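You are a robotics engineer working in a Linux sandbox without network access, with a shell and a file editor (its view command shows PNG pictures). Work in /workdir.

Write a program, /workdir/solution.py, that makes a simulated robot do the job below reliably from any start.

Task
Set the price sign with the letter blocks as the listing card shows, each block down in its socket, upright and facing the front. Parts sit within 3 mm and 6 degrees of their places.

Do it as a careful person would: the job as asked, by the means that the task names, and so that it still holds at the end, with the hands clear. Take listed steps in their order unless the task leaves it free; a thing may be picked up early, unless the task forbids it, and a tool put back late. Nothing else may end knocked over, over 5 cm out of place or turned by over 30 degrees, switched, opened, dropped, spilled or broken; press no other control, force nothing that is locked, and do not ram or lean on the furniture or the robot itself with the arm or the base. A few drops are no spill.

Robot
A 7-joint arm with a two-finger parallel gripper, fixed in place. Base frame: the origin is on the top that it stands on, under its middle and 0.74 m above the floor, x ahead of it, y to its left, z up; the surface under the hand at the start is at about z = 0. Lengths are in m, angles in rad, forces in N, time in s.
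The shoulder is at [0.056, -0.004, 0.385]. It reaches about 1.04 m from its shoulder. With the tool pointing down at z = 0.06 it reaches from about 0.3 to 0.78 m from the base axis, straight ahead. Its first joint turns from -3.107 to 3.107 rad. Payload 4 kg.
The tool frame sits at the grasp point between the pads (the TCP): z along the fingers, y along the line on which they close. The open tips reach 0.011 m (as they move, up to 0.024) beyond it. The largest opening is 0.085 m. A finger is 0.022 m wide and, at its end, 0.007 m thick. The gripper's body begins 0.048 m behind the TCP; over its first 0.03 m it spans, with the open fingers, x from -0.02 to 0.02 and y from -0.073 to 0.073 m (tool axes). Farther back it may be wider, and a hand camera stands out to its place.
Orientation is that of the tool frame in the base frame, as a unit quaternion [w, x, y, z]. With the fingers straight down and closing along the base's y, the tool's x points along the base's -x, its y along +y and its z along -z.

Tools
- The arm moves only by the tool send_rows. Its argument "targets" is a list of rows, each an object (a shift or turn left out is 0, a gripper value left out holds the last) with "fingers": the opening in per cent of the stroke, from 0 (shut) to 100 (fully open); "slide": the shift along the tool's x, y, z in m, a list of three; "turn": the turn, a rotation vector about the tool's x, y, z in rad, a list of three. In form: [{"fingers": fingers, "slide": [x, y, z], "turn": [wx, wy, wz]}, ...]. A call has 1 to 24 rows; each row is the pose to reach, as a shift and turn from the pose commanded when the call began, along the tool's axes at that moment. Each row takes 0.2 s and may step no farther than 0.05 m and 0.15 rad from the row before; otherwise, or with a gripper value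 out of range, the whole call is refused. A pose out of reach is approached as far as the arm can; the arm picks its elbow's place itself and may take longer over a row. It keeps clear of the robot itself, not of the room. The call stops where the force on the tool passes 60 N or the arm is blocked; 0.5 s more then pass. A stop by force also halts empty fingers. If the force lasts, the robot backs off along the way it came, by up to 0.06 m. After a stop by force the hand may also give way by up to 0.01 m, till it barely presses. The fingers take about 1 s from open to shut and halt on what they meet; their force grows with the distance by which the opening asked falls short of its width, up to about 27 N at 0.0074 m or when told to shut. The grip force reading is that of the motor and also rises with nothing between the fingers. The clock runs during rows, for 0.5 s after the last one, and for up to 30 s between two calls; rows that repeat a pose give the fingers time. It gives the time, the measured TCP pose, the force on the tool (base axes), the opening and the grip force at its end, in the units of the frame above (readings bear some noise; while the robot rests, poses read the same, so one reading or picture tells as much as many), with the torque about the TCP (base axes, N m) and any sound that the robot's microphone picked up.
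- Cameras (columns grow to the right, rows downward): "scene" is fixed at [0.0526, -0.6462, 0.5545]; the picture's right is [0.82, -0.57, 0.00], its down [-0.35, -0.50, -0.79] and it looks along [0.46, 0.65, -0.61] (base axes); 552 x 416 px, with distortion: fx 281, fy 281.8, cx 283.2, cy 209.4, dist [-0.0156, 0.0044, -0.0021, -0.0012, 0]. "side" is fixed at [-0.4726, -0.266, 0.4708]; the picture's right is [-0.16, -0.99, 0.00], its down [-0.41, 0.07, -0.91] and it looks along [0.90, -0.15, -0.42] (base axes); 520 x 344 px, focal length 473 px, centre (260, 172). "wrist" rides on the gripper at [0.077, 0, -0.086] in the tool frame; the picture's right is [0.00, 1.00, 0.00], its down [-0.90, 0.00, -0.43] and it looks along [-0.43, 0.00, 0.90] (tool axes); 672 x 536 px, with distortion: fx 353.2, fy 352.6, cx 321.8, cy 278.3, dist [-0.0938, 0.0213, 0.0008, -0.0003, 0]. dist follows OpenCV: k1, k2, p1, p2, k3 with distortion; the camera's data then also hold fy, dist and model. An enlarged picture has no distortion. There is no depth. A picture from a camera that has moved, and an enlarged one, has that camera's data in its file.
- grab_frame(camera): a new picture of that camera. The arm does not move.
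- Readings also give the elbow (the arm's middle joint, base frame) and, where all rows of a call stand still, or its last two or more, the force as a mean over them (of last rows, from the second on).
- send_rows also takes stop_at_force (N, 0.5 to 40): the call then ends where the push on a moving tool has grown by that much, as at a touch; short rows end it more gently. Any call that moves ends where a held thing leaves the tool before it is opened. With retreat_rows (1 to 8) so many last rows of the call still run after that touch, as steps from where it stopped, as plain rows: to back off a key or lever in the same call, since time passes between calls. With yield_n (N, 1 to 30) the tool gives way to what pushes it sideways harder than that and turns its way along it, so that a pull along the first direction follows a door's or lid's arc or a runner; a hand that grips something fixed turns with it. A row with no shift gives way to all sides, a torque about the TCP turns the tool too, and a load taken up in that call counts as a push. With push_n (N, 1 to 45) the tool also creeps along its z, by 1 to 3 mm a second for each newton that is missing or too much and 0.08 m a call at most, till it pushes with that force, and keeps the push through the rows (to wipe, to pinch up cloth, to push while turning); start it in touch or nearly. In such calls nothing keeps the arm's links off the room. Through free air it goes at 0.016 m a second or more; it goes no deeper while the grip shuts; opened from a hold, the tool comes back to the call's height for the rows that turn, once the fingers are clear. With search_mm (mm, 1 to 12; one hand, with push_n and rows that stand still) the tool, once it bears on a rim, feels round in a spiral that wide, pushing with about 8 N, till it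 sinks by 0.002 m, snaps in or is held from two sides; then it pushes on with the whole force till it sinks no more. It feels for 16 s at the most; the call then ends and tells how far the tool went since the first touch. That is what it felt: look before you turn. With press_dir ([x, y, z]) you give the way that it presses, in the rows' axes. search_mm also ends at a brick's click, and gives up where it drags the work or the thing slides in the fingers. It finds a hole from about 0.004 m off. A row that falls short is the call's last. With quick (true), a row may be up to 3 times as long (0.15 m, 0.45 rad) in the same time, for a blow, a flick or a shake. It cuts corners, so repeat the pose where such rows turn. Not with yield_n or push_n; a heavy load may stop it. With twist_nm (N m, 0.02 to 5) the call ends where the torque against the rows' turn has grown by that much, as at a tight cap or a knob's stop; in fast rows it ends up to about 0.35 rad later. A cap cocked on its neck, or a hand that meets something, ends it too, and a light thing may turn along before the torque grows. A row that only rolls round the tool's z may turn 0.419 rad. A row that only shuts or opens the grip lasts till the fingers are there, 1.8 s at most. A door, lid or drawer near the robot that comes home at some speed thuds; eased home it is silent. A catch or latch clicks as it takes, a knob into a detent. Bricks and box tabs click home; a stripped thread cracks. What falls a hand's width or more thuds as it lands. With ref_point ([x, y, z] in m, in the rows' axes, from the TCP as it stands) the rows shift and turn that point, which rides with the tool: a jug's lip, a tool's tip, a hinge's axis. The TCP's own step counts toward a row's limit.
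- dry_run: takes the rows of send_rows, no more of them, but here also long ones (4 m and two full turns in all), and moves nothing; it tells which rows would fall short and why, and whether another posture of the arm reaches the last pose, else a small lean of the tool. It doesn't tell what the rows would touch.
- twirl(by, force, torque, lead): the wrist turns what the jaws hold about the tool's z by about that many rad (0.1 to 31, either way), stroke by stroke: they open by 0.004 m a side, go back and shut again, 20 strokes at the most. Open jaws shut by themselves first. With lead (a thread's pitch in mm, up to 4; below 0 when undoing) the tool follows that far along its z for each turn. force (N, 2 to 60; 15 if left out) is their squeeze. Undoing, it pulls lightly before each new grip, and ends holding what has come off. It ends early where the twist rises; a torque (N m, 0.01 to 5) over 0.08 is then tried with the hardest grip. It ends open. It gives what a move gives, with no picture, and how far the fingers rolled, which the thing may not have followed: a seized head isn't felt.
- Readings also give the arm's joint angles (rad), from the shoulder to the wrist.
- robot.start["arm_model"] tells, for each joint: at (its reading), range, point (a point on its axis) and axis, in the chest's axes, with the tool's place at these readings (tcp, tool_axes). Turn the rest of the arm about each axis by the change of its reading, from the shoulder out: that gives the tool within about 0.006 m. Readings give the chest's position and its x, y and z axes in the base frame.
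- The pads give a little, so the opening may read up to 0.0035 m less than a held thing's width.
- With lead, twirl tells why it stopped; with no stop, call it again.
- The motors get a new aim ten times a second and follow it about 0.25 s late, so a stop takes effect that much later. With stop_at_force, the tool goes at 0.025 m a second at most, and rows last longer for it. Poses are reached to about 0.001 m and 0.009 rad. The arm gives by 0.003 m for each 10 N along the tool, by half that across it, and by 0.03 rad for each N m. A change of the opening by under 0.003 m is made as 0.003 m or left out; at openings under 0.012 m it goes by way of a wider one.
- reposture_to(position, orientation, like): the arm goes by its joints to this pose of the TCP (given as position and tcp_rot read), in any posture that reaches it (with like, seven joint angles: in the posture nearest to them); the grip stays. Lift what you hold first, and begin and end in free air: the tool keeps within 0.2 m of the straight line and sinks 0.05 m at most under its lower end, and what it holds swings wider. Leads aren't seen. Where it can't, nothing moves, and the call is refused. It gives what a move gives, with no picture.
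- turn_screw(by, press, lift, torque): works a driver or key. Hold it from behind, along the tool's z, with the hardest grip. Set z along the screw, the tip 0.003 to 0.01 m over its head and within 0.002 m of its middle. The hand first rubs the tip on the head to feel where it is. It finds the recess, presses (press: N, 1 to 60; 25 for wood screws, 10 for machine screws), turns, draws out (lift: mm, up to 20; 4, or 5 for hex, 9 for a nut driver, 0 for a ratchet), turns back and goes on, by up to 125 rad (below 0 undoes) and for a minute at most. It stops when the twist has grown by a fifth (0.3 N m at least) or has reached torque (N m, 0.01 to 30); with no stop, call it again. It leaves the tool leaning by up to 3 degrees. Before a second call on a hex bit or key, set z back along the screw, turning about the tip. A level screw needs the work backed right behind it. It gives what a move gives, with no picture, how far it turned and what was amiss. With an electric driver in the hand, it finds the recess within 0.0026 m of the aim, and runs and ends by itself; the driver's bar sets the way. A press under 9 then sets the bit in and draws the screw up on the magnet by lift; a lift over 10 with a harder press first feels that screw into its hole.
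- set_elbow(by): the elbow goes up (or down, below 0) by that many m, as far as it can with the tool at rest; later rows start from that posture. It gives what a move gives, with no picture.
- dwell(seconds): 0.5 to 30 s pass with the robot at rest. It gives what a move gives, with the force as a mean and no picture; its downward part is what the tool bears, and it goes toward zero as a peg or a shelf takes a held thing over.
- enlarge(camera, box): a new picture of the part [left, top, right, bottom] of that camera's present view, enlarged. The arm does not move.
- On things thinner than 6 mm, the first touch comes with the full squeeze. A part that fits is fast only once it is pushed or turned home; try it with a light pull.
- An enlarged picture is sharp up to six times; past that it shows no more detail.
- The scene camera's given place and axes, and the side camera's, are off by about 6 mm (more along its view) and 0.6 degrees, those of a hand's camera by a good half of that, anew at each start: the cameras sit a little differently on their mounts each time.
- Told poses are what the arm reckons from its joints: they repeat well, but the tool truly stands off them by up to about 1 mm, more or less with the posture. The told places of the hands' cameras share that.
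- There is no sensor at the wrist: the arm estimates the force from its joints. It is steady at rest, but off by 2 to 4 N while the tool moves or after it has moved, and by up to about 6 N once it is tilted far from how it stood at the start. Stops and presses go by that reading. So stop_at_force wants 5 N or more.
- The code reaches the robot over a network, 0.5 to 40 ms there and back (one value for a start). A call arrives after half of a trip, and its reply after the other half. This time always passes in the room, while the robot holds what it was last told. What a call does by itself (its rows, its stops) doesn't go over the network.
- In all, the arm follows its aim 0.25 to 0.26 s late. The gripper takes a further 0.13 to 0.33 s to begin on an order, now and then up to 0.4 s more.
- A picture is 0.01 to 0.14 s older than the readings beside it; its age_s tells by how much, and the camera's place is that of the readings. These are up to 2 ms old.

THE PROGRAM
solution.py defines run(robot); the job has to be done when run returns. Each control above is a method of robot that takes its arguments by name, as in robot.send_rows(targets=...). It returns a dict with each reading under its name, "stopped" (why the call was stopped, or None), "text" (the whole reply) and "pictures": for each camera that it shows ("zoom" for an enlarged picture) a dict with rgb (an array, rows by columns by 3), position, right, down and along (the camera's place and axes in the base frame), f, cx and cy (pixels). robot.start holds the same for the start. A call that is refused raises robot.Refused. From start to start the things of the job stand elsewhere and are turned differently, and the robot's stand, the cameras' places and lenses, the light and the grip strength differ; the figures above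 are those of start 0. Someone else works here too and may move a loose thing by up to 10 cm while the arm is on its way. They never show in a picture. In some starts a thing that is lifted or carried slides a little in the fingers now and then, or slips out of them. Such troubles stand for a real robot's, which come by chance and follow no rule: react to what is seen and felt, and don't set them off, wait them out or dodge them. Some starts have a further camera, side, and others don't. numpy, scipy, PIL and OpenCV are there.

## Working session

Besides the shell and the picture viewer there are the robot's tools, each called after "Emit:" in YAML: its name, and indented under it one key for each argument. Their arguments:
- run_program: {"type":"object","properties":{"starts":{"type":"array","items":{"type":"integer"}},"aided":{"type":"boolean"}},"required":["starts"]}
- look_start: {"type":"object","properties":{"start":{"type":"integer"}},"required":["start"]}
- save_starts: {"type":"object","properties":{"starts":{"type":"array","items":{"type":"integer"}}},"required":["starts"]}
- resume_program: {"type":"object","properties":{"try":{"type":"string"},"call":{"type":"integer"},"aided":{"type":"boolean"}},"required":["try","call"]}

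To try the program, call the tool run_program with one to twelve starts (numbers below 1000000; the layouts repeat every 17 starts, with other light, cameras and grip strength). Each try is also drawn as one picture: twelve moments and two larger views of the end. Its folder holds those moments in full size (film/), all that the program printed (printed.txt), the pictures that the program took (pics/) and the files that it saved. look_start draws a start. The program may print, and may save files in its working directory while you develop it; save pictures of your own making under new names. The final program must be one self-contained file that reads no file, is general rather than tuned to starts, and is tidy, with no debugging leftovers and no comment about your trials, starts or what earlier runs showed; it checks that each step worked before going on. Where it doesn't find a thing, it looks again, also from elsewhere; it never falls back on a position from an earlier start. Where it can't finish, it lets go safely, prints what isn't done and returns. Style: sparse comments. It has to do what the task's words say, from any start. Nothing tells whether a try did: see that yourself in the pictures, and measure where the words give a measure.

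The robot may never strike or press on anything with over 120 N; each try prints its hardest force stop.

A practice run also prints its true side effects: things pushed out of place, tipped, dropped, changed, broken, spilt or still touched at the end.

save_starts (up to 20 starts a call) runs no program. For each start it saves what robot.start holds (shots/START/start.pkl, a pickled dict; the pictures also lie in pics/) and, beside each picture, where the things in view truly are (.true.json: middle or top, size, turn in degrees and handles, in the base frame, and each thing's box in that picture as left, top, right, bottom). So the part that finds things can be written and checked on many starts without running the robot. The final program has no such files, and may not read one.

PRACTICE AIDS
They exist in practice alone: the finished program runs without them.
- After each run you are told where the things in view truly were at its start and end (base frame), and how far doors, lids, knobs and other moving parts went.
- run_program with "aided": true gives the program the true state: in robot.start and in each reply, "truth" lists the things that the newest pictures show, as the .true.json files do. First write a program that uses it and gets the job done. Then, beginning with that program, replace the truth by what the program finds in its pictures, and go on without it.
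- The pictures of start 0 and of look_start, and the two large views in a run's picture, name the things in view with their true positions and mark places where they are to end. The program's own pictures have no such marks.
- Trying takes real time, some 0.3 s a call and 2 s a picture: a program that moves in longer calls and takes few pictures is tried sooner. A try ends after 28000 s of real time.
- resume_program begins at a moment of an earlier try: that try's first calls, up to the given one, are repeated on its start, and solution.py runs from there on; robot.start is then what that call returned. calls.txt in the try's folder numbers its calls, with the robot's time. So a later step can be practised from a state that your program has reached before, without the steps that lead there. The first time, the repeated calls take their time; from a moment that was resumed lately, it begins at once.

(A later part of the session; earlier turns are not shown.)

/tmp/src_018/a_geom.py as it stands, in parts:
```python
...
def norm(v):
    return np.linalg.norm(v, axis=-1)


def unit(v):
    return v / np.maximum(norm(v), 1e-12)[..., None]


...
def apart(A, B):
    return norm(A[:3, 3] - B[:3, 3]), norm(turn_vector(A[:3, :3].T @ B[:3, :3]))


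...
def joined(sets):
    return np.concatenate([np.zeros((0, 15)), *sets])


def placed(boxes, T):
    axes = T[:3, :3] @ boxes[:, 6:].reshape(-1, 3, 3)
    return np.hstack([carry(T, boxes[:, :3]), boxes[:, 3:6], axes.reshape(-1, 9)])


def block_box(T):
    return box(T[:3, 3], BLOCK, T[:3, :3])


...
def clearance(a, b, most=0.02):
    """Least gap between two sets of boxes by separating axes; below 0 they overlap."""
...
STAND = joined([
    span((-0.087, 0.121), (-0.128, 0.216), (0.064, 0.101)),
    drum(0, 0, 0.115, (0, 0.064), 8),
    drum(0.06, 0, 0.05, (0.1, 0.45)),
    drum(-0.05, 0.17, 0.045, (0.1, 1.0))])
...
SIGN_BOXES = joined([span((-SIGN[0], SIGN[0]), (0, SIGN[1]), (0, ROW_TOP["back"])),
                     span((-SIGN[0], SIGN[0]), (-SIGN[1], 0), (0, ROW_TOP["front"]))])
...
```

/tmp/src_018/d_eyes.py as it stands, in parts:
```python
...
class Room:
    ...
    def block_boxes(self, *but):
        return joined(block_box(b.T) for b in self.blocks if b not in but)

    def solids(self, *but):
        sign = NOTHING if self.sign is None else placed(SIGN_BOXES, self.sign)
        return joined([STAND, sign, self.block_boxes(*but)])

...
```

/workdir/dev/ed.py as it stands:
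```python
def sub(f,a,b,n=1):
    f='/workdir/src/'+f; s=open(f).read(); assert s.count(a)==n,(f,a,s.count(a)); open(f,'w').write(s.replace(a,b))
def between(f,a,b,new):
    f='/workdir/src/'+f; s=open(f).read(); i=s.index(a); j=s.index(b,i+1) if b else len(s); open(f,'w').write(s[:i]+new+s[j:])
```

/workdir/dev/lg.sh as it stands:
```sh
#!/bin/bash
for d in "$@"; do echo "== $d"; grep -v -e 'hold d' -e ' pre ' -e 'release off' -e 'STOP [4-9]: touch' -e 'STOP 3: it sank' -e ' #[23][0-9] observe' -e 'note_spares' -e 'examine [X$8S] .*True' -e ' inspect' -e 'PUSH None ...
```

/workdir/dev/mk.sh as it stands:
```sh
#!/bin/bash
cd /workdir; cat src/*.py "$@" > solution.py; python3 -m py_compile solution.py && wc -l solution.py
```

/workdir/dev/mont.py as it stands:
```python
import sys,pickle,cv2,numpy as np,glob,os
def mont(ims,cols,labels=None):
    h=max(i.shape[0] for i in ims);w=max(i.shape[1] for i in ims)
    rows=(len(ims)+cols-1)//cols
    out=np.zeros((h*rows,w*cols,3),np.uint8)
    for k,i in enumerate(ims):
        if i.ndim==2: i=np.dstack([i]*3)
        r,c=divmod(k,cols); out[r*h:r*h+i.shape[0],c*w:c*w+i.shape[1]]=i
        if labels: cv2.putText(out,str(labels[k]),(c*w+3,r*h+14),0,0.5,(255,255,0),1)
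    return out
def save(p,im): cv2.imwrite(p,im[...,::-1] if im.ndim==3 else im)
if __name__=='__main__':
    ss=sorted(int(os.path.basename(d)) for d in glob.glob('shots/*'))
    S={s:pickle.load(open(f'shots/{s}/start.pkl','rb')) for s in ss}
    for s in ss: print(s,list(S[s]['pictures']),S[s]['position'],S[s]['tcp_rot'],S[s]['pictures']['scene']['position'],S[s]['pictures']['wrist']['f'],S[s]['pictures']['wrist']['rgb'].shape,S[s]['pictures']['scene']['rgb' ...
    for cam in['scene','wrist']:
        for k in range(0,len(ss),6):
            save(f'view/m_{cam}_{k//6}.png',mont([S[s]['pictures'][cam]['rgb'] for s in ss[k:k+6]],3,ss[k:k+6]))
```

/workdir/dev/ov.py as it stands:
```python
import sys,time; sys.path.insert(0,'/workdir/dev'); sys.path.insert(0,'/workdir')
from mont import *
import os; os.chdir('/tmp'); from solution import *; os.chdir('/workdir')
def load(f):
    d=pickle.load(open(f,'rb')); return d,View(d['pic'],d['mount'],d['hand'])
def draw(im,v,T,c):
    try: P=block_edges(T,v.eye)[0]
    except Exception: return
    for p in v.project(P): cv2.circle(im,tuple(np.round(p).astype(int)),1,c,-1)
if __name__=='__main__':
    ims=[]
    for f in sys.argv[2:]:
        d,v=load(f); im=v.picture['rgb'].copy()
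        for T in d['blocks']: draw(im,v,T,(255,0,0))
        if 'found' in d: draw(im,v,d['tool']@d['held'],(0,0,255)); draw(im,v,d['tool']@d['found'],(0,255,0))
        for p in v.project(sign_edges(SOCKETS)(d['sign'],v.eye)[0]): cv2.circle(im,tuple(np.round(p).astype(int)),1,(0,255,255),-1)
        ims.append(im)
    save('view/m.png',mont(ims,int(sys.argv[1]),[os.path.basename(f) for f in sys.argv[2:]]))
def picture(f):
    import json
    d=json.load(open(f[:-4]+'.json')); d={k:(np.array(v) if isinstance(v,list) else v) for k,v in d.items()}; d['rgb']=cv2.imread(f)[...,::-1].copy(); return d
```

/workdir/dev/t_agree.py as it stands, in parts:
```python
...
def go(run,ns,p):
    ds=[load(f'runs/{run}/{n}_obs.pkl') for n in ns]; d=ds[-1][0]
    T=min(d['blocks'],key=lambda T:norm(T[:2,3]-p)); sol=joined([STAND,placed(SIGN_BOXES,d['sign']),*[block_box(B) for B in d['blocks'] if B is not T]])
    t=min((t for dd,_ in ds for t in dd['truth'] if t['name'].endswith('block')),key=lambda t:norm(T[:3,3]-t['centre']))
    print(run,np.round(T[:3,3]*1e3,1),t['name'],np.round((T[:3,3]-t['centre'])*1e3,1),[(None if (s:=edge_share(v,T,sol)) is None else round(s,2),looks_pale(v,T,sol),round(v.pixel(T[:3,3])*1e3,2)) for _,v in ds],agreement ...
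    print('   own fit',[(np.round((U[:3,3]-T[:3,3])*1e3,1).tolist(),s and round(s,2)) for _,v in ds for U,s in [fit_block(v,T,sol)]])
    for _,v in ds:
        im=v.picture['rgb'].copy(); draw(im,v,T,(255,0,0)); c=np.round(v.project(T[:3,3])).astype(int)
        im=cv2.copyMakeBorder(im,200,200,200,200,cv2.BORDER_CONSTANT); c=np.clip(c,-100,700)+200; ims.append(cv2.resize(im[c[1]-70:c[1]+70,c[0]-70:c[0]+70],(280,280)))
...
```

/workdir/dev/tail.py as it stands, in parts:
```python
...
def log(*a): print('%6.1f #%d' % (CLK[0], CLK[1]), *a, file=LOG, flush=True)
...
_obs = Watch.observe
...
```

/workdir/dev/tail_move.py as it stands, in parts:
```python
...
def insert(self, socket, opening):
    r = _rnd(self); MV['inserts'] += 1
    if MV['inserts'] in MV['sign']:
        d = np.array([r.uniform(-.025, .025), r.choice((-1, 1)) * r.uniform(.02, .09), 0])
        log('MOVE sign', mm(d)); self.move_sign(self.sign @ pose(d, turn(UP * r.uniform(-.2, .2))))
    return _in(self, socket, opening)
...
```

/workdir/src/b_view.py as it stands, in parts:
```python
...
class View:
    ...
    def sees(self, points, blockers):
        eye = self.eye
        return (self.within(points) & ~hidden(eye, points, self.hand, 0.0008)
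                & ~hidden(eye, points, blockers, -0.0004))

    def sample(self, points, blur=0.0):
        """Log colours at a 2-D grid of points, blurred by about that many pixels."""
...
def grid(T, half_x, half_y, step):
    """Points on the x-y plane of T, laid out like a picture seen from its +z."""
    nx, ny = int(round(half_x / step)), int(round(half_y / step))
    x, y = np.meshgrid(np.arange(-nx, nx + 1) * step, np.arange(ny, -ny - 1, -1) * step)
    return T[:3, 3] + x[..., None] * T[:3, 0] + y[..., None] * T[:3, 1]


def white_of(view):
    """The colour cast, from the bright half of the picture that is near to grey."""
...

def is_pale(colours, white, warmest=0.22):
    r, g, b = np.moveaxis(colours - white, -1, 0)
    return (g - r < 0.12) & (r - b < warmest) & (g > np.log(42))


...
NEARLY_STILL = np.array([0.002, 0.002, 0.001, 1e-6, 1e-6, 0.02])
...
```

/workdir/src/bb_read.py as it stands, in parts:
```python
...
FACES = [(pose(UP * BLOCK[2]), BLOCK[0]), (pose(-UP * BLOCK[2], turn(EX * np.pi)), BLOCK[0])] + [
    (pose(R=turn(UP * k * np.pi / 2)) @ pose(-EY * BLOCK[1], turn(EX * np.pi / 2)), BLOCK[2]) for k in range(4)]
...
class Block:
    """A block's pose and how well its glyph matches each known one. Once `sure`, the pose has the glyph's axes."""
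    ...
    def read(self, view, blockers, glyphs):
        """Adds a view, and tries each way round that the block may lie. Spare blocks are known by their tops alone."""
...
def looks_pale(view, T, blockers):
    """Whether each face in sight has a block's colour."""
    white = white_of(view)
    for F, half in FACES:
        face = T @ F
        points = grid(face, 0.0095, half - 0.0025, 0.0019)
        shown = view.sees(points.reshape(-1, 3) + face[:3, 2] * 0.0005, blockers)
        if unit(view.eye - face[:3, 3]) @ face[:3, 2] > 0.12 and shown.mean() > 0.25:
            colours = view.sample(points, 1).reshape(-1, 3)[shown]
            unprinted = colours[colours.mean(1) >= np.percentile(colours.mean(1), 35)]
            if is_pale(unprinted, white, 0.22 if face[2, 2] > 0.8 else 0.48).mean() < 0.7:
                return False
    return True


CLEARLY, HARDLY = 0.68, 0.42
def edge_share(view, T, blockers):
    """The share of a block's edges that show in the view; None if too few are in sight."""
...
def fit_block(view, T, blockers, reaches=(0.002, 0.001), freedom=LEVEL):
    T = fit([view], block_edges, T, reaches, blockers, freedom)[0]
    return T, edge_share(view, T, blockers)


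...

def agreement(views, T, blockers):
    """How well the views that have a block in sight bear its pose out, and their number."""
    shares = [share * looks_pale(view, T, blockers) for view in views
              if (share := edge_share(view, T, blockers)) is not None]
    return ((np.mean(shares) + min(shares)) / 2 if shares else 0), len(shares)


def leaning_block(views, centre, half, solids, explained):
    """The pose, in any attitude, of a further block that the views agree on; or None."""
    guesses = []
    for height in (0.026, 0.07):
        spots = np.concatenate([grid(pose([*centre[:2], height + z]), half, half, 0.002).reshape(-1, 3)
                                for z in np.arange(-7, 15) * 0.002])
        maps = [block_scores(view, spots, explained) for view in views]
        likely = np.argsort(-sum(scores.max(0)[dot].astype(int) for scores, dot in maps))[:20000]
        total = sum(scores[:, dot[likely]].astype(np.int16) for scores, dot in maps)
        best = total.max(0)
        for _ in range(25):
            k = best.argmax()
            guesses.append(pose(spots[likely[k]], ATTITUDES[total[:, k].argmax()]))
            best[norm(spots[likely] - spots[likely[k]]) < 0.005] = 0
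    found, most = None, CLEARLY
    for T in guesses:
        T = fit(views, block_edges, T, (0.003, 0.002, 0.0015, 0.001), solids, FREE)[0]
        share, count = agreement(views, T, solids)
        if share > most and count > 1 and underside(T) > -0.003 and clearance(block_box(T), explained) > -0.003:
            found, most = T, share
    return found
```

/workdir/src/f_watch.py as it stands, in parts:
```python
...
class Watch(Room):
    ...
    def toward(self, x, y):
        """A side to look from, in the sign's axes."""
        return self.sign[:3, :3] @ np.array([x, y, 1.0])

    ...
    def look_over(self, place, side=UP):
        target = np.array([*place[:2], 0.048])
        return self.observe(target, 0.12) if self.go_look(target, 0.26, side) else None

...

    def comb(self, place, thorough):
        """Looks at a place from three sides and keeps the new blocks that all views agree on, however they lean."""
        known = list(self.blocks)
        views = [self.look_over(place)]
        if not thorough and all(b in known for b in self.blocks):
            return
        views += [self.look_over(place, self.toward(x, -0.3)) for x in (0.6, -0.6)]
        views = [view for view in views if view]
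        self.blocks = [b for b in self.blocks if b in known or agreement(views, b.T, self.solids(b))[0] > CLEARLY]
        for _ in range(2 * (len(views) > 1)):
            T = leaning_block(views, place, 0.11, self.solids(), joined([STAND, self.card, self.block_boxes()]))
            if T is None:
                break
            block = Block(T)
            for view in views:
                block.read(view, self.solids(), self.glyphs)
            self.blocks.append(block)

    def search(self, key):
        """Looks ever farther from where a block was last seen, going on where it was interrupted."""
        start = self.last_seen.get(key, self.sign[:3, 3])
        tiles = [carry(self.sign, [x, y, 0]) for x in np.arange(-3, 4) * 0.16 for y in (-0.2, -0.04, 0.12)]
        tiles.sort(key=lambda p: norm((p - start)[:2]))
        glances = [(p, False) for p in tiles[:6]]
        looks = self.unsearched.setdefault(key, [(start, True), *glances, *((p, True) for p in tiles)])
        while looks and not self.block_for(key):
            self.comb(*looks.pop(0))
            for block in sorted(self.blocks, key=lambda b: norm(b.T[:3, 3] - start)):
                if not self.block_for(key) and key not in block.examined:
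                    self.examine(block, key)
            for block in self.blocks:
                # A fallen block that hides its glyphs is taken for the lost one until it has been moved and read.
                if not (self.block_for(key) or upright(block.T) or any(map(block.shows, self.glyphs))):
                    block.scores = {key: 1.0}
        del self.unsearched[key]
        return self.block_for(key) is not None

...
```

View /workdir/view/m.png

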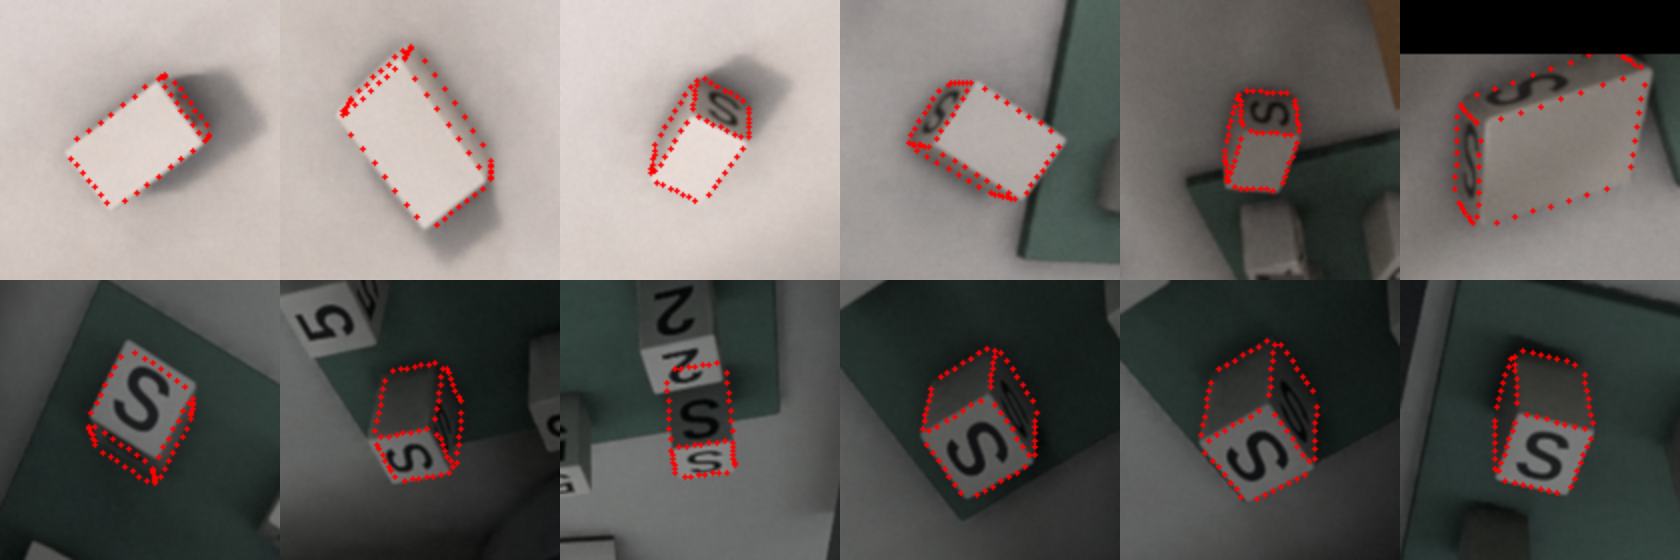

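```bash
cd /workdir && cat > dev/t_pale.py <<'E'
import sys; sys.path.insert(0,'/workdir/dev')
from ov import *
import glob
rows=[]
for f in sorted(glob.glob('runs/01[89]_*/0[23]?_obs.pkl')+glob.glob('runs/020_*/*_obs.pkl')):
    d,v=load(f); white=white_of(v)
    for T in d['blocks']:
        t=min((t for t in d['truth'] if t['name'].endswith('block')),key=lambda t:norm(T[:3,3]-t['centre']),default=None)
        if t is None or norm(T[:3,3]-t['centre'])>0.003: continue
        sol=joined([STAND,placed(SIGN_BOXES,d['sign']),*[block_box(B) for B in d['blocks'] if B is not T]])
        T,share=fit_block(v,T,sol)
        if not share or share<0.7: continue
        for F,half in FACES:
            face=T@F; points=grid(face,0.0095,half-0.0025,0.0019); shown=v.sees(points.reshape(-1,3)+face[:3,2]*0.0005,sol)
            sl=unit(v.eye-face[:3,3])@face[:3,2]
            if sl>0.12 and shown.mean()>0.25:
                c=v.sample(points,1).reshape(-1,3)[shown]; c=c[c.mean(1)>=np.percentile(c.mean(1),35)]; r,g,b=(c-white).T
                rows.append((face[2,2]>0.8,np.percentile(g-r,70),np.percentile(r-b,70),np.exp(np.percentile(g,30))-12,sl))
r=np.array(rows,float)
for top in (1,0):
    m=r[r[:,0]==top]; print(top,len(m)); print(' g-r',np.percentile(m[:,1],[50,95,99,100]).round(2),' r-b',np.percentile(m[:,2],[50,95,99,100]).round(2),' g',np.percentile(m[:,3],[0,0.5,1,5,50]).round(0))
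E
time python3 dev/t_pale.py
```

```text
1 2014
 g-r [-0.    0.02  0.04  0.06]  r-b [0.01 0.04 0.05 0.08]  g [ 56.  73.  81. 106. 176.]
0 3027
 g-r [0.02 0.06 0.08 0.11]  r-b [0.03 0.15 0.3  0.6 ]  g [20. 25. 30. 44. 93.]
real	0m34.399s
user	0m34.032s
sys	0m0.434s
```

```bash
cd /workdir && PYTHONPATH=dev python3 - <<'E'
from ed import *
sub('b_view.py','''def is_pale(colours, white, warmest=0.22):
    r, g, b = np.moveaxis(colours - white, -1, 0)
    return (g - r < 0.12) & (r - b < warmest) & (g > np.log(42))
''','''def is_pale(colours, white, shaded=False):
    r, g, b = np.moveaxis(colours - white, -1, 0)
    warmest, darkest = (0.48, 30) if shaded else (0.22, 42)
    return (g - r < 0.12) & (r - b < warmest) & (g > np.log(darkest))
''')
sub('bb_read.py','is_pale(unprinted, white, 0.22 if face[2, 2] > 0.8 else 0.48)','is_pale(unprinted, white, shaded=face[2, 2] < 0.8)')
between('bb_read.py','def agreement(','def leaning_block(','''def agreement(views, T, blockers, play=0.0):
    """How well the views that have a block in sight bear its pose out, each within `play`; and their number."""
    shares = []
    for view in views:
        own = fit_block(view, T, blockers, freedom=NEARLY_STILL)[0] if play else T
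        own = own if apart(own, T)[0] < play else T
        share = edge_share(view, own, blockers)
        if share is not None:
            shares.append(share * looks_pale(view, own, blockers))
    return ((np.mean(shares) + min(shares)) / 2 if shares else 0), len(shares)


''')
between('f_watch.py','    def comb(self','    def search(self','''    def comb(self, place, thorough, recentre=True):
        """Looks at a place from three sides and keeps the new blocks that all views agree on, however they lean."""
        known = list(self.blocks)
        views = [self.look_over(place)]
        if not thorough and all(b in known for b in self.blocks):
            return
        views += [self.look_over(place, self.toward(x, -0.3)) for x in (0.6, -0.6)]
        views = [view for view in views if view]
        doubtful = [b for b in self.blocks
                    if b not in known and agreement(views, b.T, self.solids(b), 0.0022)[0] < CLEARLY]
        self.blocks = [b for b in self.blocks if b not in doubtful]
        for _ in range(2 * (len(views) > 1)):
            T = leaning_block(views, place, 0.11, self.solids(), joined([STAND, self.card, self.block_boxes()]))
            if T is None:
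                break
            block = Block(T)
            for view in views:
                block.read(view, self.solids(), self.glyphs)
            self.blocks.append(block)
        for block in doubtful if recentre else ():
            if clearance(block_box(block.T), self.block_boxes()) > -0.002:
                self.comb(block.T[:3, 3], True, recentre=False)

''')
E
sed -i 's/traced(Watch, .comb., lambda s, p, t: (np.round(p\[:2\] \* 1e3).tolist(), t))/traced(Watch, "comb", lambda s, p, t, **k: (np.round(p[:2] * 1e3).tolist(), t, k))/' dev/tail.py; grep -n '"comb"' dev/tail.py
dev/mk.sh; sed -i 's/agreement(\[v for _,v in ds\],T,sol))/agreement([v for _,v in ds],T,sol,0.0022))/' dev/t_agree.py; python3 dev/t_agree.py | grep -v own | sed 's/.*\] (/(/'
cat > dev/t_agree2.py <<'E'
import sys; sys.path.insert(0,'/workdir/dev')
from ov import *
import glob,re
out=[]
for run in sorted(glob.glob('runs/01[6789]_*')+glob.glob('runs/020_*')):
    files={int(os.path.basename(f)[:3]):f for f in glob.glob(run+'/*_obs.pkl')}
    for m in re.finditer(r'#(\d+) comb',open(run+'/log.txt').read()):
        n=int(m[1]); ks=sorted(k for k in files if k>n)[:3]
        if len(ks)<3: continue
        ds=[load(files[k]) for k in ks]
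        if any(norm(d['centre']-ds[0][0]['centre'])>1e-6 for d,_ in ds): continue
        d=ds[-1][0]; views=[v for _,v in ds]
        for T in d['blocks']:
            if any(norm(T[:3,3]-B[:3,3])<0.004 for B in ds[0][0]['before']): continue
            sol=joined([STAND,placed(SIGN_BOXES,d['sign']),*[block_box(B) for B in d['blocks'] if B is not T]])
            t=min((t for dd,_ in ds for t in dd['truth'] if t['name'].endswith('block')),key=lambda t:norm(T[:3,3]-t['centre']))
            err=norm(T[:3,3]-t['centre'])*1e3; tilt=min(t['tilt']%90,-t['tilt']%90)
            out.append((err<3.5 and tilt<4,round(err,1),tilt,round(agreement(views,T,sol)[0],2),round(agreement(views,T,sol,.0022)[0],2)))
for good in (True,False):
    r=[o[1:] for o in out if o[0]==good]; print(good,len(r),'kept before',sum(o[2]>CLEARLY for o in r),'now',sum(o[3]>CLEARLY for o in r))
    print([tuple(map(float,o)) for o in r if (o[3]>CLEARLY)!=good])
E
python3 dev/t_agree2.py
```

```text
122:traced(Watch, "comb", lambda s, p, t, **k: (np.round(p[:2] * 1e3).tolist(), t, k))
1921 solution.py
(np.float64(0.7749240574379785), 3)
(np.float64(0.6762524279906894), 3)
(np.float64(0.6850875246566059), 3)
(np.float64(0.9410535015914805), 3)
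True 88 kept before 74 now 83
[(1.6, 0.0, 0.5, 0.68), (0.3, 0.0, 0.27, 0.28), (0.3, 0.0, 0.27, 0.28), (3.2, 0.0, 0.51, 0.6), (1.0, 0.0, 0.65, 0.68)]
False 6 kept before 1 now 3
[(72.2, 0.0, 0.91, 0.92), (3.7, 0.0, 0.35, 0.88), (3.6, 0.0, 0.58, 0.82)]
```

```bash
cd /workdir; echo "DROP.update(p=0.4, most=4, seed=11)" > dev/tail_seed.py; dev/mk.sh dev/tail.py dev/tail_drop.py dev/tail_seed.py
```

```text
2074 solution.py
```

Emit:
run_program:
  starts: [119,59,60,62,63,64]
  aided: true

```text
start 119: the program ran to its end; ended at 716 s after 465 calls; force stops 0; side effects: none; picture: runs/021_start119/film.png
truly, at the start (base frame, m): price sign base middle [0.308, -0.373, 0.022], turned -42.0 degrees; letter j block middle [0.166, -0.142, 0.027], turned -39.0 degrees; letter a block middle [0.469, -0.446, 0.027], turned -43.0 degrees; letter c block middle [0.557, -0.441, 0.027], turned -131.0 degrees; letter k block middle [0.253, -0.139, 0.027], turned -42.0 degrees; letter e block middle [0.078, -0.145, 0.027], turned -133.0 degrees; letter t block middle [0.474, -0.534, 0.027], turned -41.0 degrees; letter x block middle [0.562, -0.528, 0.027], turned -43.0 degrees; letter s block middle [0.163, -0.055, 0.027], turned -45.0 degrees; dollar sign block middle [0.168, -0.23, 0.027], turned -134.0 degrees; digit one block middle [0.603, -0.482, 0.027], turned -133.0 degrees; digit eight block middle [0.428, -0.493, 0.027], turned -43.0 degrees; letter d block middle [0.51, -0.4, 0.027], turned 47.0 degrees; digit three block middle [0.515, -0.487, 0.027], turned 51.0 degrees; second block board middle [0.515, -0.487, 0.004], turned -42.0 degrees; letter l block middle [0.521, -0.575, 0.027], turned -45.0 degrees
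truly, at the end (base frame, m): price sign base middle [0.308, -0.373, 0.022], turned -42.0 degrees; letter j block middle [0.276, -0.298, 0.051], turned -42.0 degrees; letter a block middle [0.298, -0.318, 0.051], turned -42.0 degrees; letter c block middle [0.32, -0.338, 0.051], turned -42.0 degrees; letter k block middle [0.342, -0.358, 0.051], turned -42.0 degrees; letter e block middle [0.365, -0.378, 0.051], turned -42.0 degrees; letter t block middle [0.387, -0.399, 0.051], turned -42.0 degrees; letter x block middle [0.23, -0.348, 0.029], turned -42.0 degrees; letter s block middle [0.252, -0.368, 0.029], turned -42.0 degrees; dollar sign block middle [0.296, -0.409, 0.029], turned -43.0 degrees; digit one block middle [0.32, -0.429, 0.029], turned -42.0 degrees; digit eight block middle [0.341, -0.449, 0.029], turned -43.0 degrees; letter r block middle [0.211, -0.185, 0.027], turned -135.0 degrees; letter d block middle [0.51, -0.4, 0.027], turned 47.0 degrees; digit three block middle [0.515, -0.487, 0.027], turned 51.0 degrees; letter m block middle [0.123, -0.188, 0.027], turned -45.0 degrees
Looking again: the arm stopped on its way (dropped).
Looking again: the arm stopped on its way (dropped).
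Looking again: the arm stopped on its way (dropped).
Looking again: the arm stopped on its way (dropped).
The sign is set as the card shows.

start 59: the program ran to its end; ended at 703 s after 432 calls; force stops 0; side effects: none; picture: runs/021_start59/film.png
truly, at the start (base frame, m): price sign base middle [0.478, -0.031, 0.022], turned -14.0 degrees; letter j block middle [0.237, 0.013, 0.027], turned -1.0 degrees; letter a block middle [0.655, 0.002, 0.027], turned -5.0 degrees; letter c block middle [0.72, 0.06, 0.027], turned -93.0 degrees; letter k block middle [0.304, 0.068, 0.027], turned -4.0 degrees; letter e block middle [0.169, -0.043, 0.027], turned -96.0 degrees; letter t block middle [0.713, -0.064, 0.027], turned -3.0 degrees; letter x block middle [0.778, -0.006, 0.027], turned -5.0 degrees; letter s block middle [0.181, 0.08, 0.027], turned -7.0 degrees; dollar sign block middle [0.293, -0.055, 0.027], turned -96.0 degrees; digit one block middle [0.782, 0.056, 0.027], turned -95.0 degrees; digit eight block middle [0.651, -0.06, 0.027], turned -5.0 degrees; listing card middle [0.47, 0.288, 0.133], turned -1.0 degrees; letter d block middle [0.658, 0.064, 0.027], turned 85.0 degrees; digit three block middle [0.717, -0.002, 0.027], turned 89.0 degrees; letter r block middle [0.299, 0.007, 0.027], turned -97.0 degrees
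truly, at the end (base frame, m): price sign base middle [0.478, -0.031, 0.022], turned -14.0 degrees; letter j block middle [0.413, 0.019, 0.051], turned -14.0 degrees; letter a block middle [0.442, 0.012, 0.051], turned -14.0 degrees; letter c block middle [0.471, 0.005, 0.051], turned -13.0 degrees; letter k block middle [0.501, -0.002, 0.051], turned -14.0 degrees; letter e block middle [0.53, -0.009, 0.051], turned -14.0 degrees; letter t block middle [0.558, -0.016, 0.051], turned -14.0 degrees; letter x block middle [0.397, -0.046, 0.029], turned -14.0 degrees; letter s block middle [0.426, -0.053, 0.029], turned -14.0 degrees; dollar sign block middle [0.485, -0.068, 0.029], turned -14.0 degrees; digit one block middle [0.513, -0.076, 0.029], turned -14.0 degrees; digit eight block middle [0.542, -0.083, 0.029], turned -14.0 degrees; letter r block middle [0.299, 0.007, 0.027], turned -97.0 degrees; letter d block middle [0.658, 0.064, 0.027], turned 85.0 degrees; letter m block middle [0.231, -0.049, 0.027], turned -7.0 degrees; digit three block middle [0.717, -0.002, 0.027], turned 89.0 degrees
Looking again: the arm stopped on its way (dropped).
Looking again: the block slipped out.
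Looking again: something is in the fingers' way.
Looking again: no grasp for the block.
Looking again: the block slipped out.
Looking again: something is in the fingers' way.
Looking again: no grasp for the block.
Looking again: the arm stopped on its way (dropped).
Looking again: the block is no longer where it was.
The sign is set as the card shows.

start 60: the program ran to its end; ended at 614 s after 381 calls; force stops 0; side effects: none; picture: runs/021_start60/film.png
truly, at the start (base frame, m): price sign base middle [0.491, -0.04, 0.022], turned -3.0 degrees; letter j block middle [0.231, 0.014, 0.027], turned 4.0 degrees; letter a block middle [0.663, 0.012, 0.027], turned -5.0 degrees; letter c block middle [0.729, 0.07, 0.027], turned -93.0 degrees; letter k block middle [0.293, 0.076, 0.027], turned 1.0 degrees; letter e block middle [0.169, -0.048, 0.027], turned -90.0 degrees; letter t block middle [0.721, -0.053, 0.027], turned -3.0 degrees; letter x block middle [0.787, 0.005, 0.027], turned -5.0 degrees; letter s block middle [0.169, 0.076, 0.027], turned -2.0 degrees; dollar sign block middle [0.293, -0.048, 0.027], turned -91.0 degrees; digit one block middle [0.791, 0.067, 0.027], turned -95.0 degrees; digit eight block middle [0.659, -0.049, 0.027], turned -5.0 degrees; listing card middle [0.556, 0.335, 0.133], turned 0.0 degrees; letter r block middle [0.293, 0.014, 0.027], turned -91.0 degrees; digit five block middle [0.231, 0.076, 0.027], turned -2.0 degrees; letter d block middle [0.667, 0.074, 0.027], turned 85.0 degrees
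truly, at the end (base frame, m): price sign base middle [0.49, -0.041, 0.022], turned -3.0 degrees; letter j block middle [0.417, -0.002, 0.051], turned -3.0 degrees; letter a block middle [0.448, -0.004, 0.051], turned -3.0 degrees; letter c block middle [0.477, -0.006, 0.051], turned -3.0 degrees; letter k block middle [0.508, -0.008, 0.051], turned -3.0 degrees; letter e block middle [0.537, -0.01, 0.051], turned -3.0 degrees; letter t block middle [0.567, -0.011, 0.051], turned -3.0 degrees; letter x block middle [0.414, -0.07, 0.029], turned -3.0 degrees; letter s block middle [0.444, -0.072, 0.029], turned -3.0 degrees; dollar sign block middle [0.503, -0.075, 0.029], turned -4.0 degrees; digit one block middle [0.534, -0.078, 0.029], turned -3.0 degrees; digit eight block middle [0.563, -0.079, 0.029], turned -3.0 degrees; letter r block middle [0.293, 0.014, 0.027], turned -91.0 degrees; letter d block middle [0.667, 0.074, 0.027], turned 85.0 degrees; digit three block middle [0.725, 0.009, 0.027], turned 89.0 degrees; letter m block middle [0.231, -0.048, 0.027], turned -2.0 degrees
Looking again: the arm stopped on its way (dropped).
Looking again: the arm stopped on its way (dropped).
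The sign is set as the card shows.

start 62: the program ran to its end; ended at 788 s after 483 calls; force stops 0; side effects: none; picture: runs/021_start62/film.png
truly, at the start (base frame, m): price sign base middle [0.483, -0.036, 0.022], turned -6.0 degrees; letter j block middle [0.239, 0.018, 0.027], turned 5.0 degrees; letter a block middle [0.653, 0.018, 0.027], turned 3.0 degrees; letter c block middle [0.71, 0.085, 0.027], turned -85.0 degrees; letter k block middle [0.299, 0.081, 0.027], turned 3.0 degrees; letter e block middle [0.178, -0.046, 0.027], turned -89.0 degrees; letter t block middle [0.72, -0.039, 0.027], turned 5.0 degrees; letter x block middle [0.777, 0.028, 0.027], turned 3.0 degrees; letter s block middle [0.175, 0.078, 0.027], turned -1.0 degrees; dollar sign block middle [0.302, -0.043, 0.027], turned -90.0 degrees; digit one block middle [0.772, 0.09, 0.027], turned -87.0 degrees; digit eight block middle [0.658, -0.044, 0.027], turned 3.0 degrees; letter d block middle [0.648, 0.08, 0.027], turned 93.0 degrees; listing card middle [0.511, 0.316, 0.133], turned 3.0 degrees; digit three block middle [0.715, 0.023, 0.027], turned 97.0 degrees; second block board middle [0.715, 0.023, 0.004], turned 5.0 degrees
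truly, at the end (base frame, m): price sign base middle [0.483, -0.037, 0.022], turned -6.0 degrees; letter j block middle [0.412, 0.005, 0.051], turned -6.0 degrees; letter a block middle [0.442, 0.003, 0.051], turned -6.0 degrees; letter c block middle [0.472, -0.001, 0.051], turned -6.0 degrees; letter k block middle [0.501, -0.005, 0.051], turned -6.0 degrees; letter e block middle [0.531, -0.008, 0.051], turned -6.0 degrees; letter t block middle [0.561, -0.011, 0.051], turned -6.0 degrees; letter x block middle [0.405, -0.063, 0.029], turned -6.0 degrees; letter s block middle [0.434, -0.065, 0.029], turned -6.0 degrees; dollar sign block middle [0.494, -0.072, 0.029], turned -7.0 degrees; digit one block middle [0.525, -0.076, 0.029], turned -6.0 degrees; digit eight block middle [0.554, -0.078, 0.029], turned -6.0 degrees; letter r block middle [0.301, 0.019, 0.027], turned -90.0 degrees; letter d block middle [0.637, 0.079, 0.027], turned 93.0 degrees; letter m block middle [0.24, -0.044, 0.027], turned -1.0 degrees; digit three block middle [0.715, 0.023, 0.027], turned 97.0 degrees
Looking again: the arm stopped on its way (dropped).
Looking again: the arm stopped on its way (dropped).
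Looking again: the arm stopped on its way (dropped).
Looking again: the arm stopped on its way (dropped).
Looking again: the arm stopped on its way (stopped in row 5: the held thing left the tool; the commanded pose is now the measured one).
Looking again: the arm stopped on its way (stopped in row 7: the held thing left the tool; the commanded pose is now the measured one).
The sign is set as the card shows.

start 63: the program ran to its end; ended at 1180 s after 688 calls; force stops 0; side effects: none; picture: runs/021_start63/film.png
truly, at the start (base frame, m): price sign base middle [0.477, -0.022, 0.022], turned -9.0 degrees; letter j block middle [0.232, 0.005, 0.027], turned 3.0 degrees; letter a block middle [0.671, -0.001, 0.027], turned 0.0 degrees; letter c block middle [0.731, 0.063, 0.027], turned -88.0 degrees; letter k block middle [0.295, 0.066, 0.027], turned 0.0 degrees; letter e block middle [0.169, -0.056, 0.027], turned -91.0 degrees; letter t block middle [0.735, -0.061, 0.027], turned 2.0 degrees; letter x block middle [0.795, 0.003, 0.027], turned 0.0 degrees; letter s block middle [0.171, 0.068, 0.027], turned -3.0 degrees; dollar sign block middle [0.293, -0.058, 0.027], turned -92.0 degrees; digit one block middle [0.793, 0.065, 0.027], turned -90.0 degrees; digit eight block middle [0.673, -0.063, 0.027], turned 0.0 degrees; letter d block middle [0.669, 0.061, 0.027], turned 90.0 degrees; listing card middle [0.465, 0.311, 0.133], turned -4.0 degrees; digit three block middle [0.733, 0.001, 0.027], turned 94.0 degrees; second block board middle [0.733, 0.001, 0.004], turned 2.0 degrees
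truly, at the end (base frame, m): price sign base middle [0.477, -0.022, 0.022], turned -9.0 degrees; letter j block middle [0.408, 0.023, 0.051], turned -8.0 degrees; letter a block middle [0.438, 0.019, 0.051], turned -8.0 degrees; letter c block middle [0.468, 0.014, 0.051], turned -8.0 degrees; letter k block middle [0.497, 0.01, 0.051], turned -9.0 degrees; letter e block middle [0.527, 0.005, 0.051], turned -9.0 degrees; letter t block middle [0.556, 0.001, 0.051], turned -8.0 degrees; letter x block middle [0.398, -0.045, 0.029], turned -9.0 degrees; letter s block middle [0.428, -0.049, 0.029], turned -9.0 degrees; dollar sign block middle [0.486, -0.058, 0.029], turned -8.0 degrees; digit one block middle [0.516, -0.063, 0.029], turned -9.0 degrees; digit eight block middle [0.546, -0.067, 0.029], turned -9.0 degrees; letter r block middle [0.294, 0.005, 0.027], turned -90.0 degrees; letter d block middle [0.669, 0.061, 0.027], turned 90.0 degrees; letter m block middle [0.231, -0.057, 0.027], turned -3.0 degrees; first block board middle [0.232, 0.005, 0.004], turned -1.0 degrees
Looking again: the arm stopped on its way (dropped).
Looking again: the arm stopped on its way (dropped).
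Looking again: the arm stopped on its way (stopped in row 5: the held thing left the tool; the commanded pose is now the measured one).
Looking again: the arm stopped on its way (dropped).
Looking again: the arm stopped on its way (stopped in row 4: the held thing left the tool; the commanded pose is now the measured one).
Looking again: the arm stopped on its way (dropped).
Looking again: the arm stopped on its way (stopped in row 6: the held thing left the tool; the commanded pose is now the measured one).
The sign is set as the card shows.

start 64: the program ran to its end; ended at 925 s after 530 calls; force stops 0; side effects: none; picture: runs/021_start64/film.png
truly, at the start (base frame, m): price sign base middle [0.482, 0.012, 0.022], turned 5.0 degrees; letter j block middle [0.239, 0.011, 0.027], turned 5.0 degrees; letter a block middle [0.674, -0.001, 0.027], turned 7.0 degrees; letter c block middle [0.726, 0.069, 0.027], turned -82.0 degrees; letter k block middle [0.3, 0.074, 0.027], turned 2.0 degrees; letter e block middle [0.178, -0.052, 0.027], turned -89.0 degrees; letter t block middle [0.744, -0.054, 0.027], turned 8.0 degrees; letter x block middle [0.796, 0.016, 0.027], turned 7.0 degrees; letter s block middle [0.176, 0.072, 0.027], turned -1.0 degrees; dollar sign block middle [0.302, -0.05, 0.027], turned -90.0 degrees; digit one block middle [0.788, 0.078, 0.027], turned -83.0 degrees; digit eight block middle [0.682, -0.063, 0.027], turned 6.0 degrees; listing card middle [0.448, 0.304, 0.133], turned -6.0 degrees; digit five block middle [0.238, 0.073, 0.027], turned -1.0 degrees; letter r block middle [0.301, 0.012, 0.027], turned -90.0 degrees; first block board middle [0.239, 0.011, 0.004], turned 1.0 degrees
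truly, at the end (base frame, m): price sign base middle [0.482, 0.012, 0.022], turned 5.0 degrees; letter j block middle [0.405, 0.039, 0.051], turned 5.0 degrees; letter a block middle [0.435, 0.042, 0.051], turned 5.0 degrees; letter c block middle [0.465, 0.044, 0.051], turned 5.0 degrees; letter k block middle [0.495, 0.047, 0.051], turned 5.0 degrees; letter e block middle [0.525, 0.05, 0.051], turned 5.0 degrees; letter t block middle [0.554, 0.052, 0.051], turned 5.0 degrees; letter x block middle [0.41, -0.029, 0.029], turned 5.0 degrees; letter s block middle [0.44, -0.026, 0.029], turned 5.0 degrees; dollar sign block middle [0.501, -0.021, 0.029], turned 5.0 degrees; digit one block middle [0.531, -0.018, 0.029], turned 6.0 degrees; digit eight block middle [0.56, -0.015, 0.029], turned 5.0 degrees; letter r block middle [0.301, 0.012, 0.027], turned -90.0 degrees; letter d block middle [0.665, 0.06, 0.027], turned 96.0 degrees; letter m block middle [0.24, -0.051, 0.027], turned -1.0 degrees; digit three block middle [0.735, 0.007, 0.027], turned 100.0 degrees
Looking again: the arm stopped on its way (dropped).
Looking again: the block is no longer where it was.
Looking again: the arm stopped on its way (dropped).
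Looking again: the arm stopped on its way (dropped).
Looking again: something is in the fingers' way.
Looking again: no grasp for the block.
Looking again: the arm stopped on its way (dropped).
Looking again: something is in the fingers' way.
Looking again: no grasp for the block.
Looking again: no grasp for the block.
Looking again: the arm stopped on its way (stopped in row 7: the held thing left the tool; the commanded pose is now the measured one).
Looking again: something is in the fingers' way.
Looking again: no grasp for the block.
The sign is set as the card shows.
```

```bash
cd /workdir && W=140 dev/lg.sh 021_start59 021_start64 | grep -v -e 'JOINTS'
```

```text
== 021_start59
  89.9 #54 DROP E [455.3, -7.7, 132.1] 0.0
  91.5 #55 comb ([455.0, -8.0], True, {})
  94.5 #58 observe [455.3, -7.7, 48.0] gone [] new E_(476,-62,34)0.93
  99.2 #61 observe [455.3, -7.7, 48.0] gone [('E', [475.5, -62.0, 33.9])] new 
 104.5 #64   leaning [480.9, -70.7, 36.0] tilt 62 ('letter e block', [0.9, 0.3, 0.0], 118)
 118.7 #68 pick E to [445, -167, 12] LYING c8.67 tilt 44>38 roll 58>-108 w24
 157.5 #88 pick E to [562, -196, 19] up c3.36 tilt 37>52 roll -55>122 w24
 235.3 #134 DROP J [416.7, 18.1, 117.5] 0.0
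 235.3 #134 STUCK step the block slipped out
 236.7 #135 comb ([417.0, 18.0], True, {})
 239.1 #138 observe [416.7, 18.1, 48.0] gone [] new ?~_(344,-21,12)0.00
 249.4 #144 observe [416.7, 18.1, 48.0] gone [] new ?~_(346,-52,12)0.00
 267.0 #151 examine J ? [343.7, -20.8, 12.0] -> J True 0.99 True
 274.5 #155 pick J to [446, -167, 12] LYING c5.31 tilt 8>8 roll -3>-32 w38
 279.7 #157 observe [343.7, -20.8, 12.0] gone [] new ?~_(358,15,12)0.00
 279.7 #157 STUCK step something is in the fingers' way
 296.7 #164 observe [343.6, -21.4, 48.0] gone [('?', [357.6, 14.6, 12.0])] new 
 296.7 #164 STUCK step no grasp for the block
 321.0 #178 DROP C [471.9, 4.5, 112.4] 0.0
 321.0 #178 STUCK step the block slipped out
 322.3 #179 comb ([472.0, 4.0], True, {})
 324.7 #182 observe [471.9, 4.5, 48.0] gone [] new C(472,6,51)1.00
 330.9 #186 pick J to [446, -167, 12] LYING c5.29 tilt 8>8 roll -3>-32 w38
 336.2 #188 observe [344.1, -21.5, 12.0] gone [] new ?~_(357,15,12)0.00
 336.2 #188 STUCK step something is in the fingers' way
 354.3 #196 observe [343.6, -21.0, 48.0] gone [('?', [357.5, 14.8, 12.0])] new 
 354.3 #196 STUCK step no grasp for the block
 391.3 #219 pick J to [445, -167, 12] LYING c5.28 tilt 8>8 roll -2>-32 w38
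 408.5 #229 DROP J [415.5, -123.6, 120.6] 0.0
 409.8 #230 comb ([416.0, -124.0], True, {})
 412.0 #233 observe [415.5, -123.6, 48.0] gone [] new ?~_(451,-170,12)0.00
 435.0 #244 pick J to [321, -168, 12] LYING c4.07 tilt 0>0 roll -5>-69 w24
 465.9 #262 pick J to [438, -196, 19] up c3.29 tilt 37>52 roll -110>-48 w24
 597.9 #351 observe [438.3, -193.2, 19.0] gone [('J', [438.3, -193.2, 19.0])] new J(438,-197,19)1.00
 597.9 #351 STUCK step the block is no longer where it was
 703.4 #432 END real 647
== 021_start64
 122.3 #74 DROP E [523.1, 61.8, 132.0] 0.0
 123.7 #75 comb ([523.0, 62.0], True, {})
 127.1 #78 observe [523.1, 61.8, 48.0] gone [] new E_(485,122,12)1.00
 150.3 #89 pick E to [497, -127, 12] LYING c3.37 tilt 0>0 roll 15>22 w24
 182.6 #108 pick E to [580, -150, 19] up c2.93 tilt 38>52 roll 16>96 w24
 216.8 #126 observe [238.9, 11.3, 27.0] gone [('J', [238.9, 11.3, 27.0])] new ?~(232,-19,27)0.00
 216.8 #126 STUCK step the block is no longer where it was
 216.8 #126 comb ([239.0, 11.0], True, {})
 265.7 #149 DROP J [232.8, -29.0, 130.7] 0.0
 267.2 #150 comb ([233.0, -29.0], True, {})
 270.6 #153 observe [232.8, -29.0, 48.0] gone [] new J(232,-19,27)1.00
 311.1 #172 DROP S [329.0, 17.9, 129.1] 0.0
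 312.6 #173 comb ([329.0, 18.0], True, {})
 316.7 #176 observe [329.0, 17.9, 48.0] gone [] new ?~_(353,10,12)0.00 ?~_(347,-20,20)0.00
 321.3 #179 observe [329.0, 17.9, 48.0] gone [('?', [346.6, -19.8, 20.0])] new ?~(274,-50,27)0.00
 328.0 #183 observe [329.0, 17.9, 48.0] gone [('?', [274.1, -49.7, 27.0])] new 
 345.4 #190 pick S to [457, -130, 12] LYING c4.35 tilt 7>8 roll -0>-62 w24
 350.6 #192 observe [353.7, 10.6, 12.0] gone [] new ?~_(355,41,12)0.00
 350.6 #192 STUCK step something is in the fingers' way
 367.5 #199 observe [353.6, 10.2, 48.0] gone [('?', [354.8, 40.9, 12.0])] new 
 367.5 #199 STUCK step no grasp for the block
 387.9 #211 DROP X [720.8, 8.2, 127.7] 0.0
 389.4 #212 comb ([721.0, 8.0], True, {})
 391.3 #215 observe [720.8, 8.2, 48.0] gone [] new X~(780,16,27)1.00
 417.6 #229 pick S to [456, -130, 12] LYING c4.15 tilt 8>8 roll -0>-61 w24
 425.5 #232 observe [353.2, 10.3, 12.0] gone [] new ?~_(361,40,20)0.00
 425.5 #232 STUCK step something is in the fingers' way
 443.2 #239 observe [353.3, 10.0, 48.0] gone [('?', [360.5, 40.3, 20.0])] new ?~_(355,-13,12)0.00 ?~_(353,37,20)0.00
 443.2 #239 STUCK step no grasp for the block
 475.5 #258 observe [410.7, -28.7, 28.9] gone [('?', [355.1, -12.9, 12.0])] new 
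 494.1 #264 observe [353.6, 10.5, 48.0] gone [('?', [353.1, 37.4, 20.0])] new 
 494.1 #264 STUCK step no grasp for the block
 507.8 #272 STOP 7: the held thing left the tool F [0.0, 0.1, -0.6] [301.3, -53.9, 129.6]
 507.8 #272 STUCK step the arm stopped on its way (stopped in row 7: the held thing left the tool; the commanded pose is now the measured on
 509.1 #273 comb ([301.0, -54.0], True, {})
 511.6 #276 observe [301.3, -53.9, 48.0] gone [] new $~(302,-50,27)1.00
 537.1 #287 pick S to [456, -130, 12] LYING c4.74 tilt 8>8 roll -0>-62 w24
 546.1 #289 observe [353.5, 10.9, 12.0] gone [] new ?~_(355,41,12)0.00
 546.1 #289 STUCK step something is in the fingers' way
 570.3 #297 observe [353.4, 10.1, 48.0] gone [('?', [354.8, 40.9, 12.0])] new 
 570.3 #297 STUCK step no grasp for the block
 613.4 #321 pick S to [456, -131, 12] LYING c4.61 tilt 7>8 roll -0>-61 w24
 646.1 #339 pick S to [382, -197, 19] up c3.24 tilt 37>52 roll -95>-5 w24
 854.3 #486 pick J to [497, -128, 19] up c2.50 tilt 37>38 roll 45>48 w24
 925.1 #530 END real 824
```

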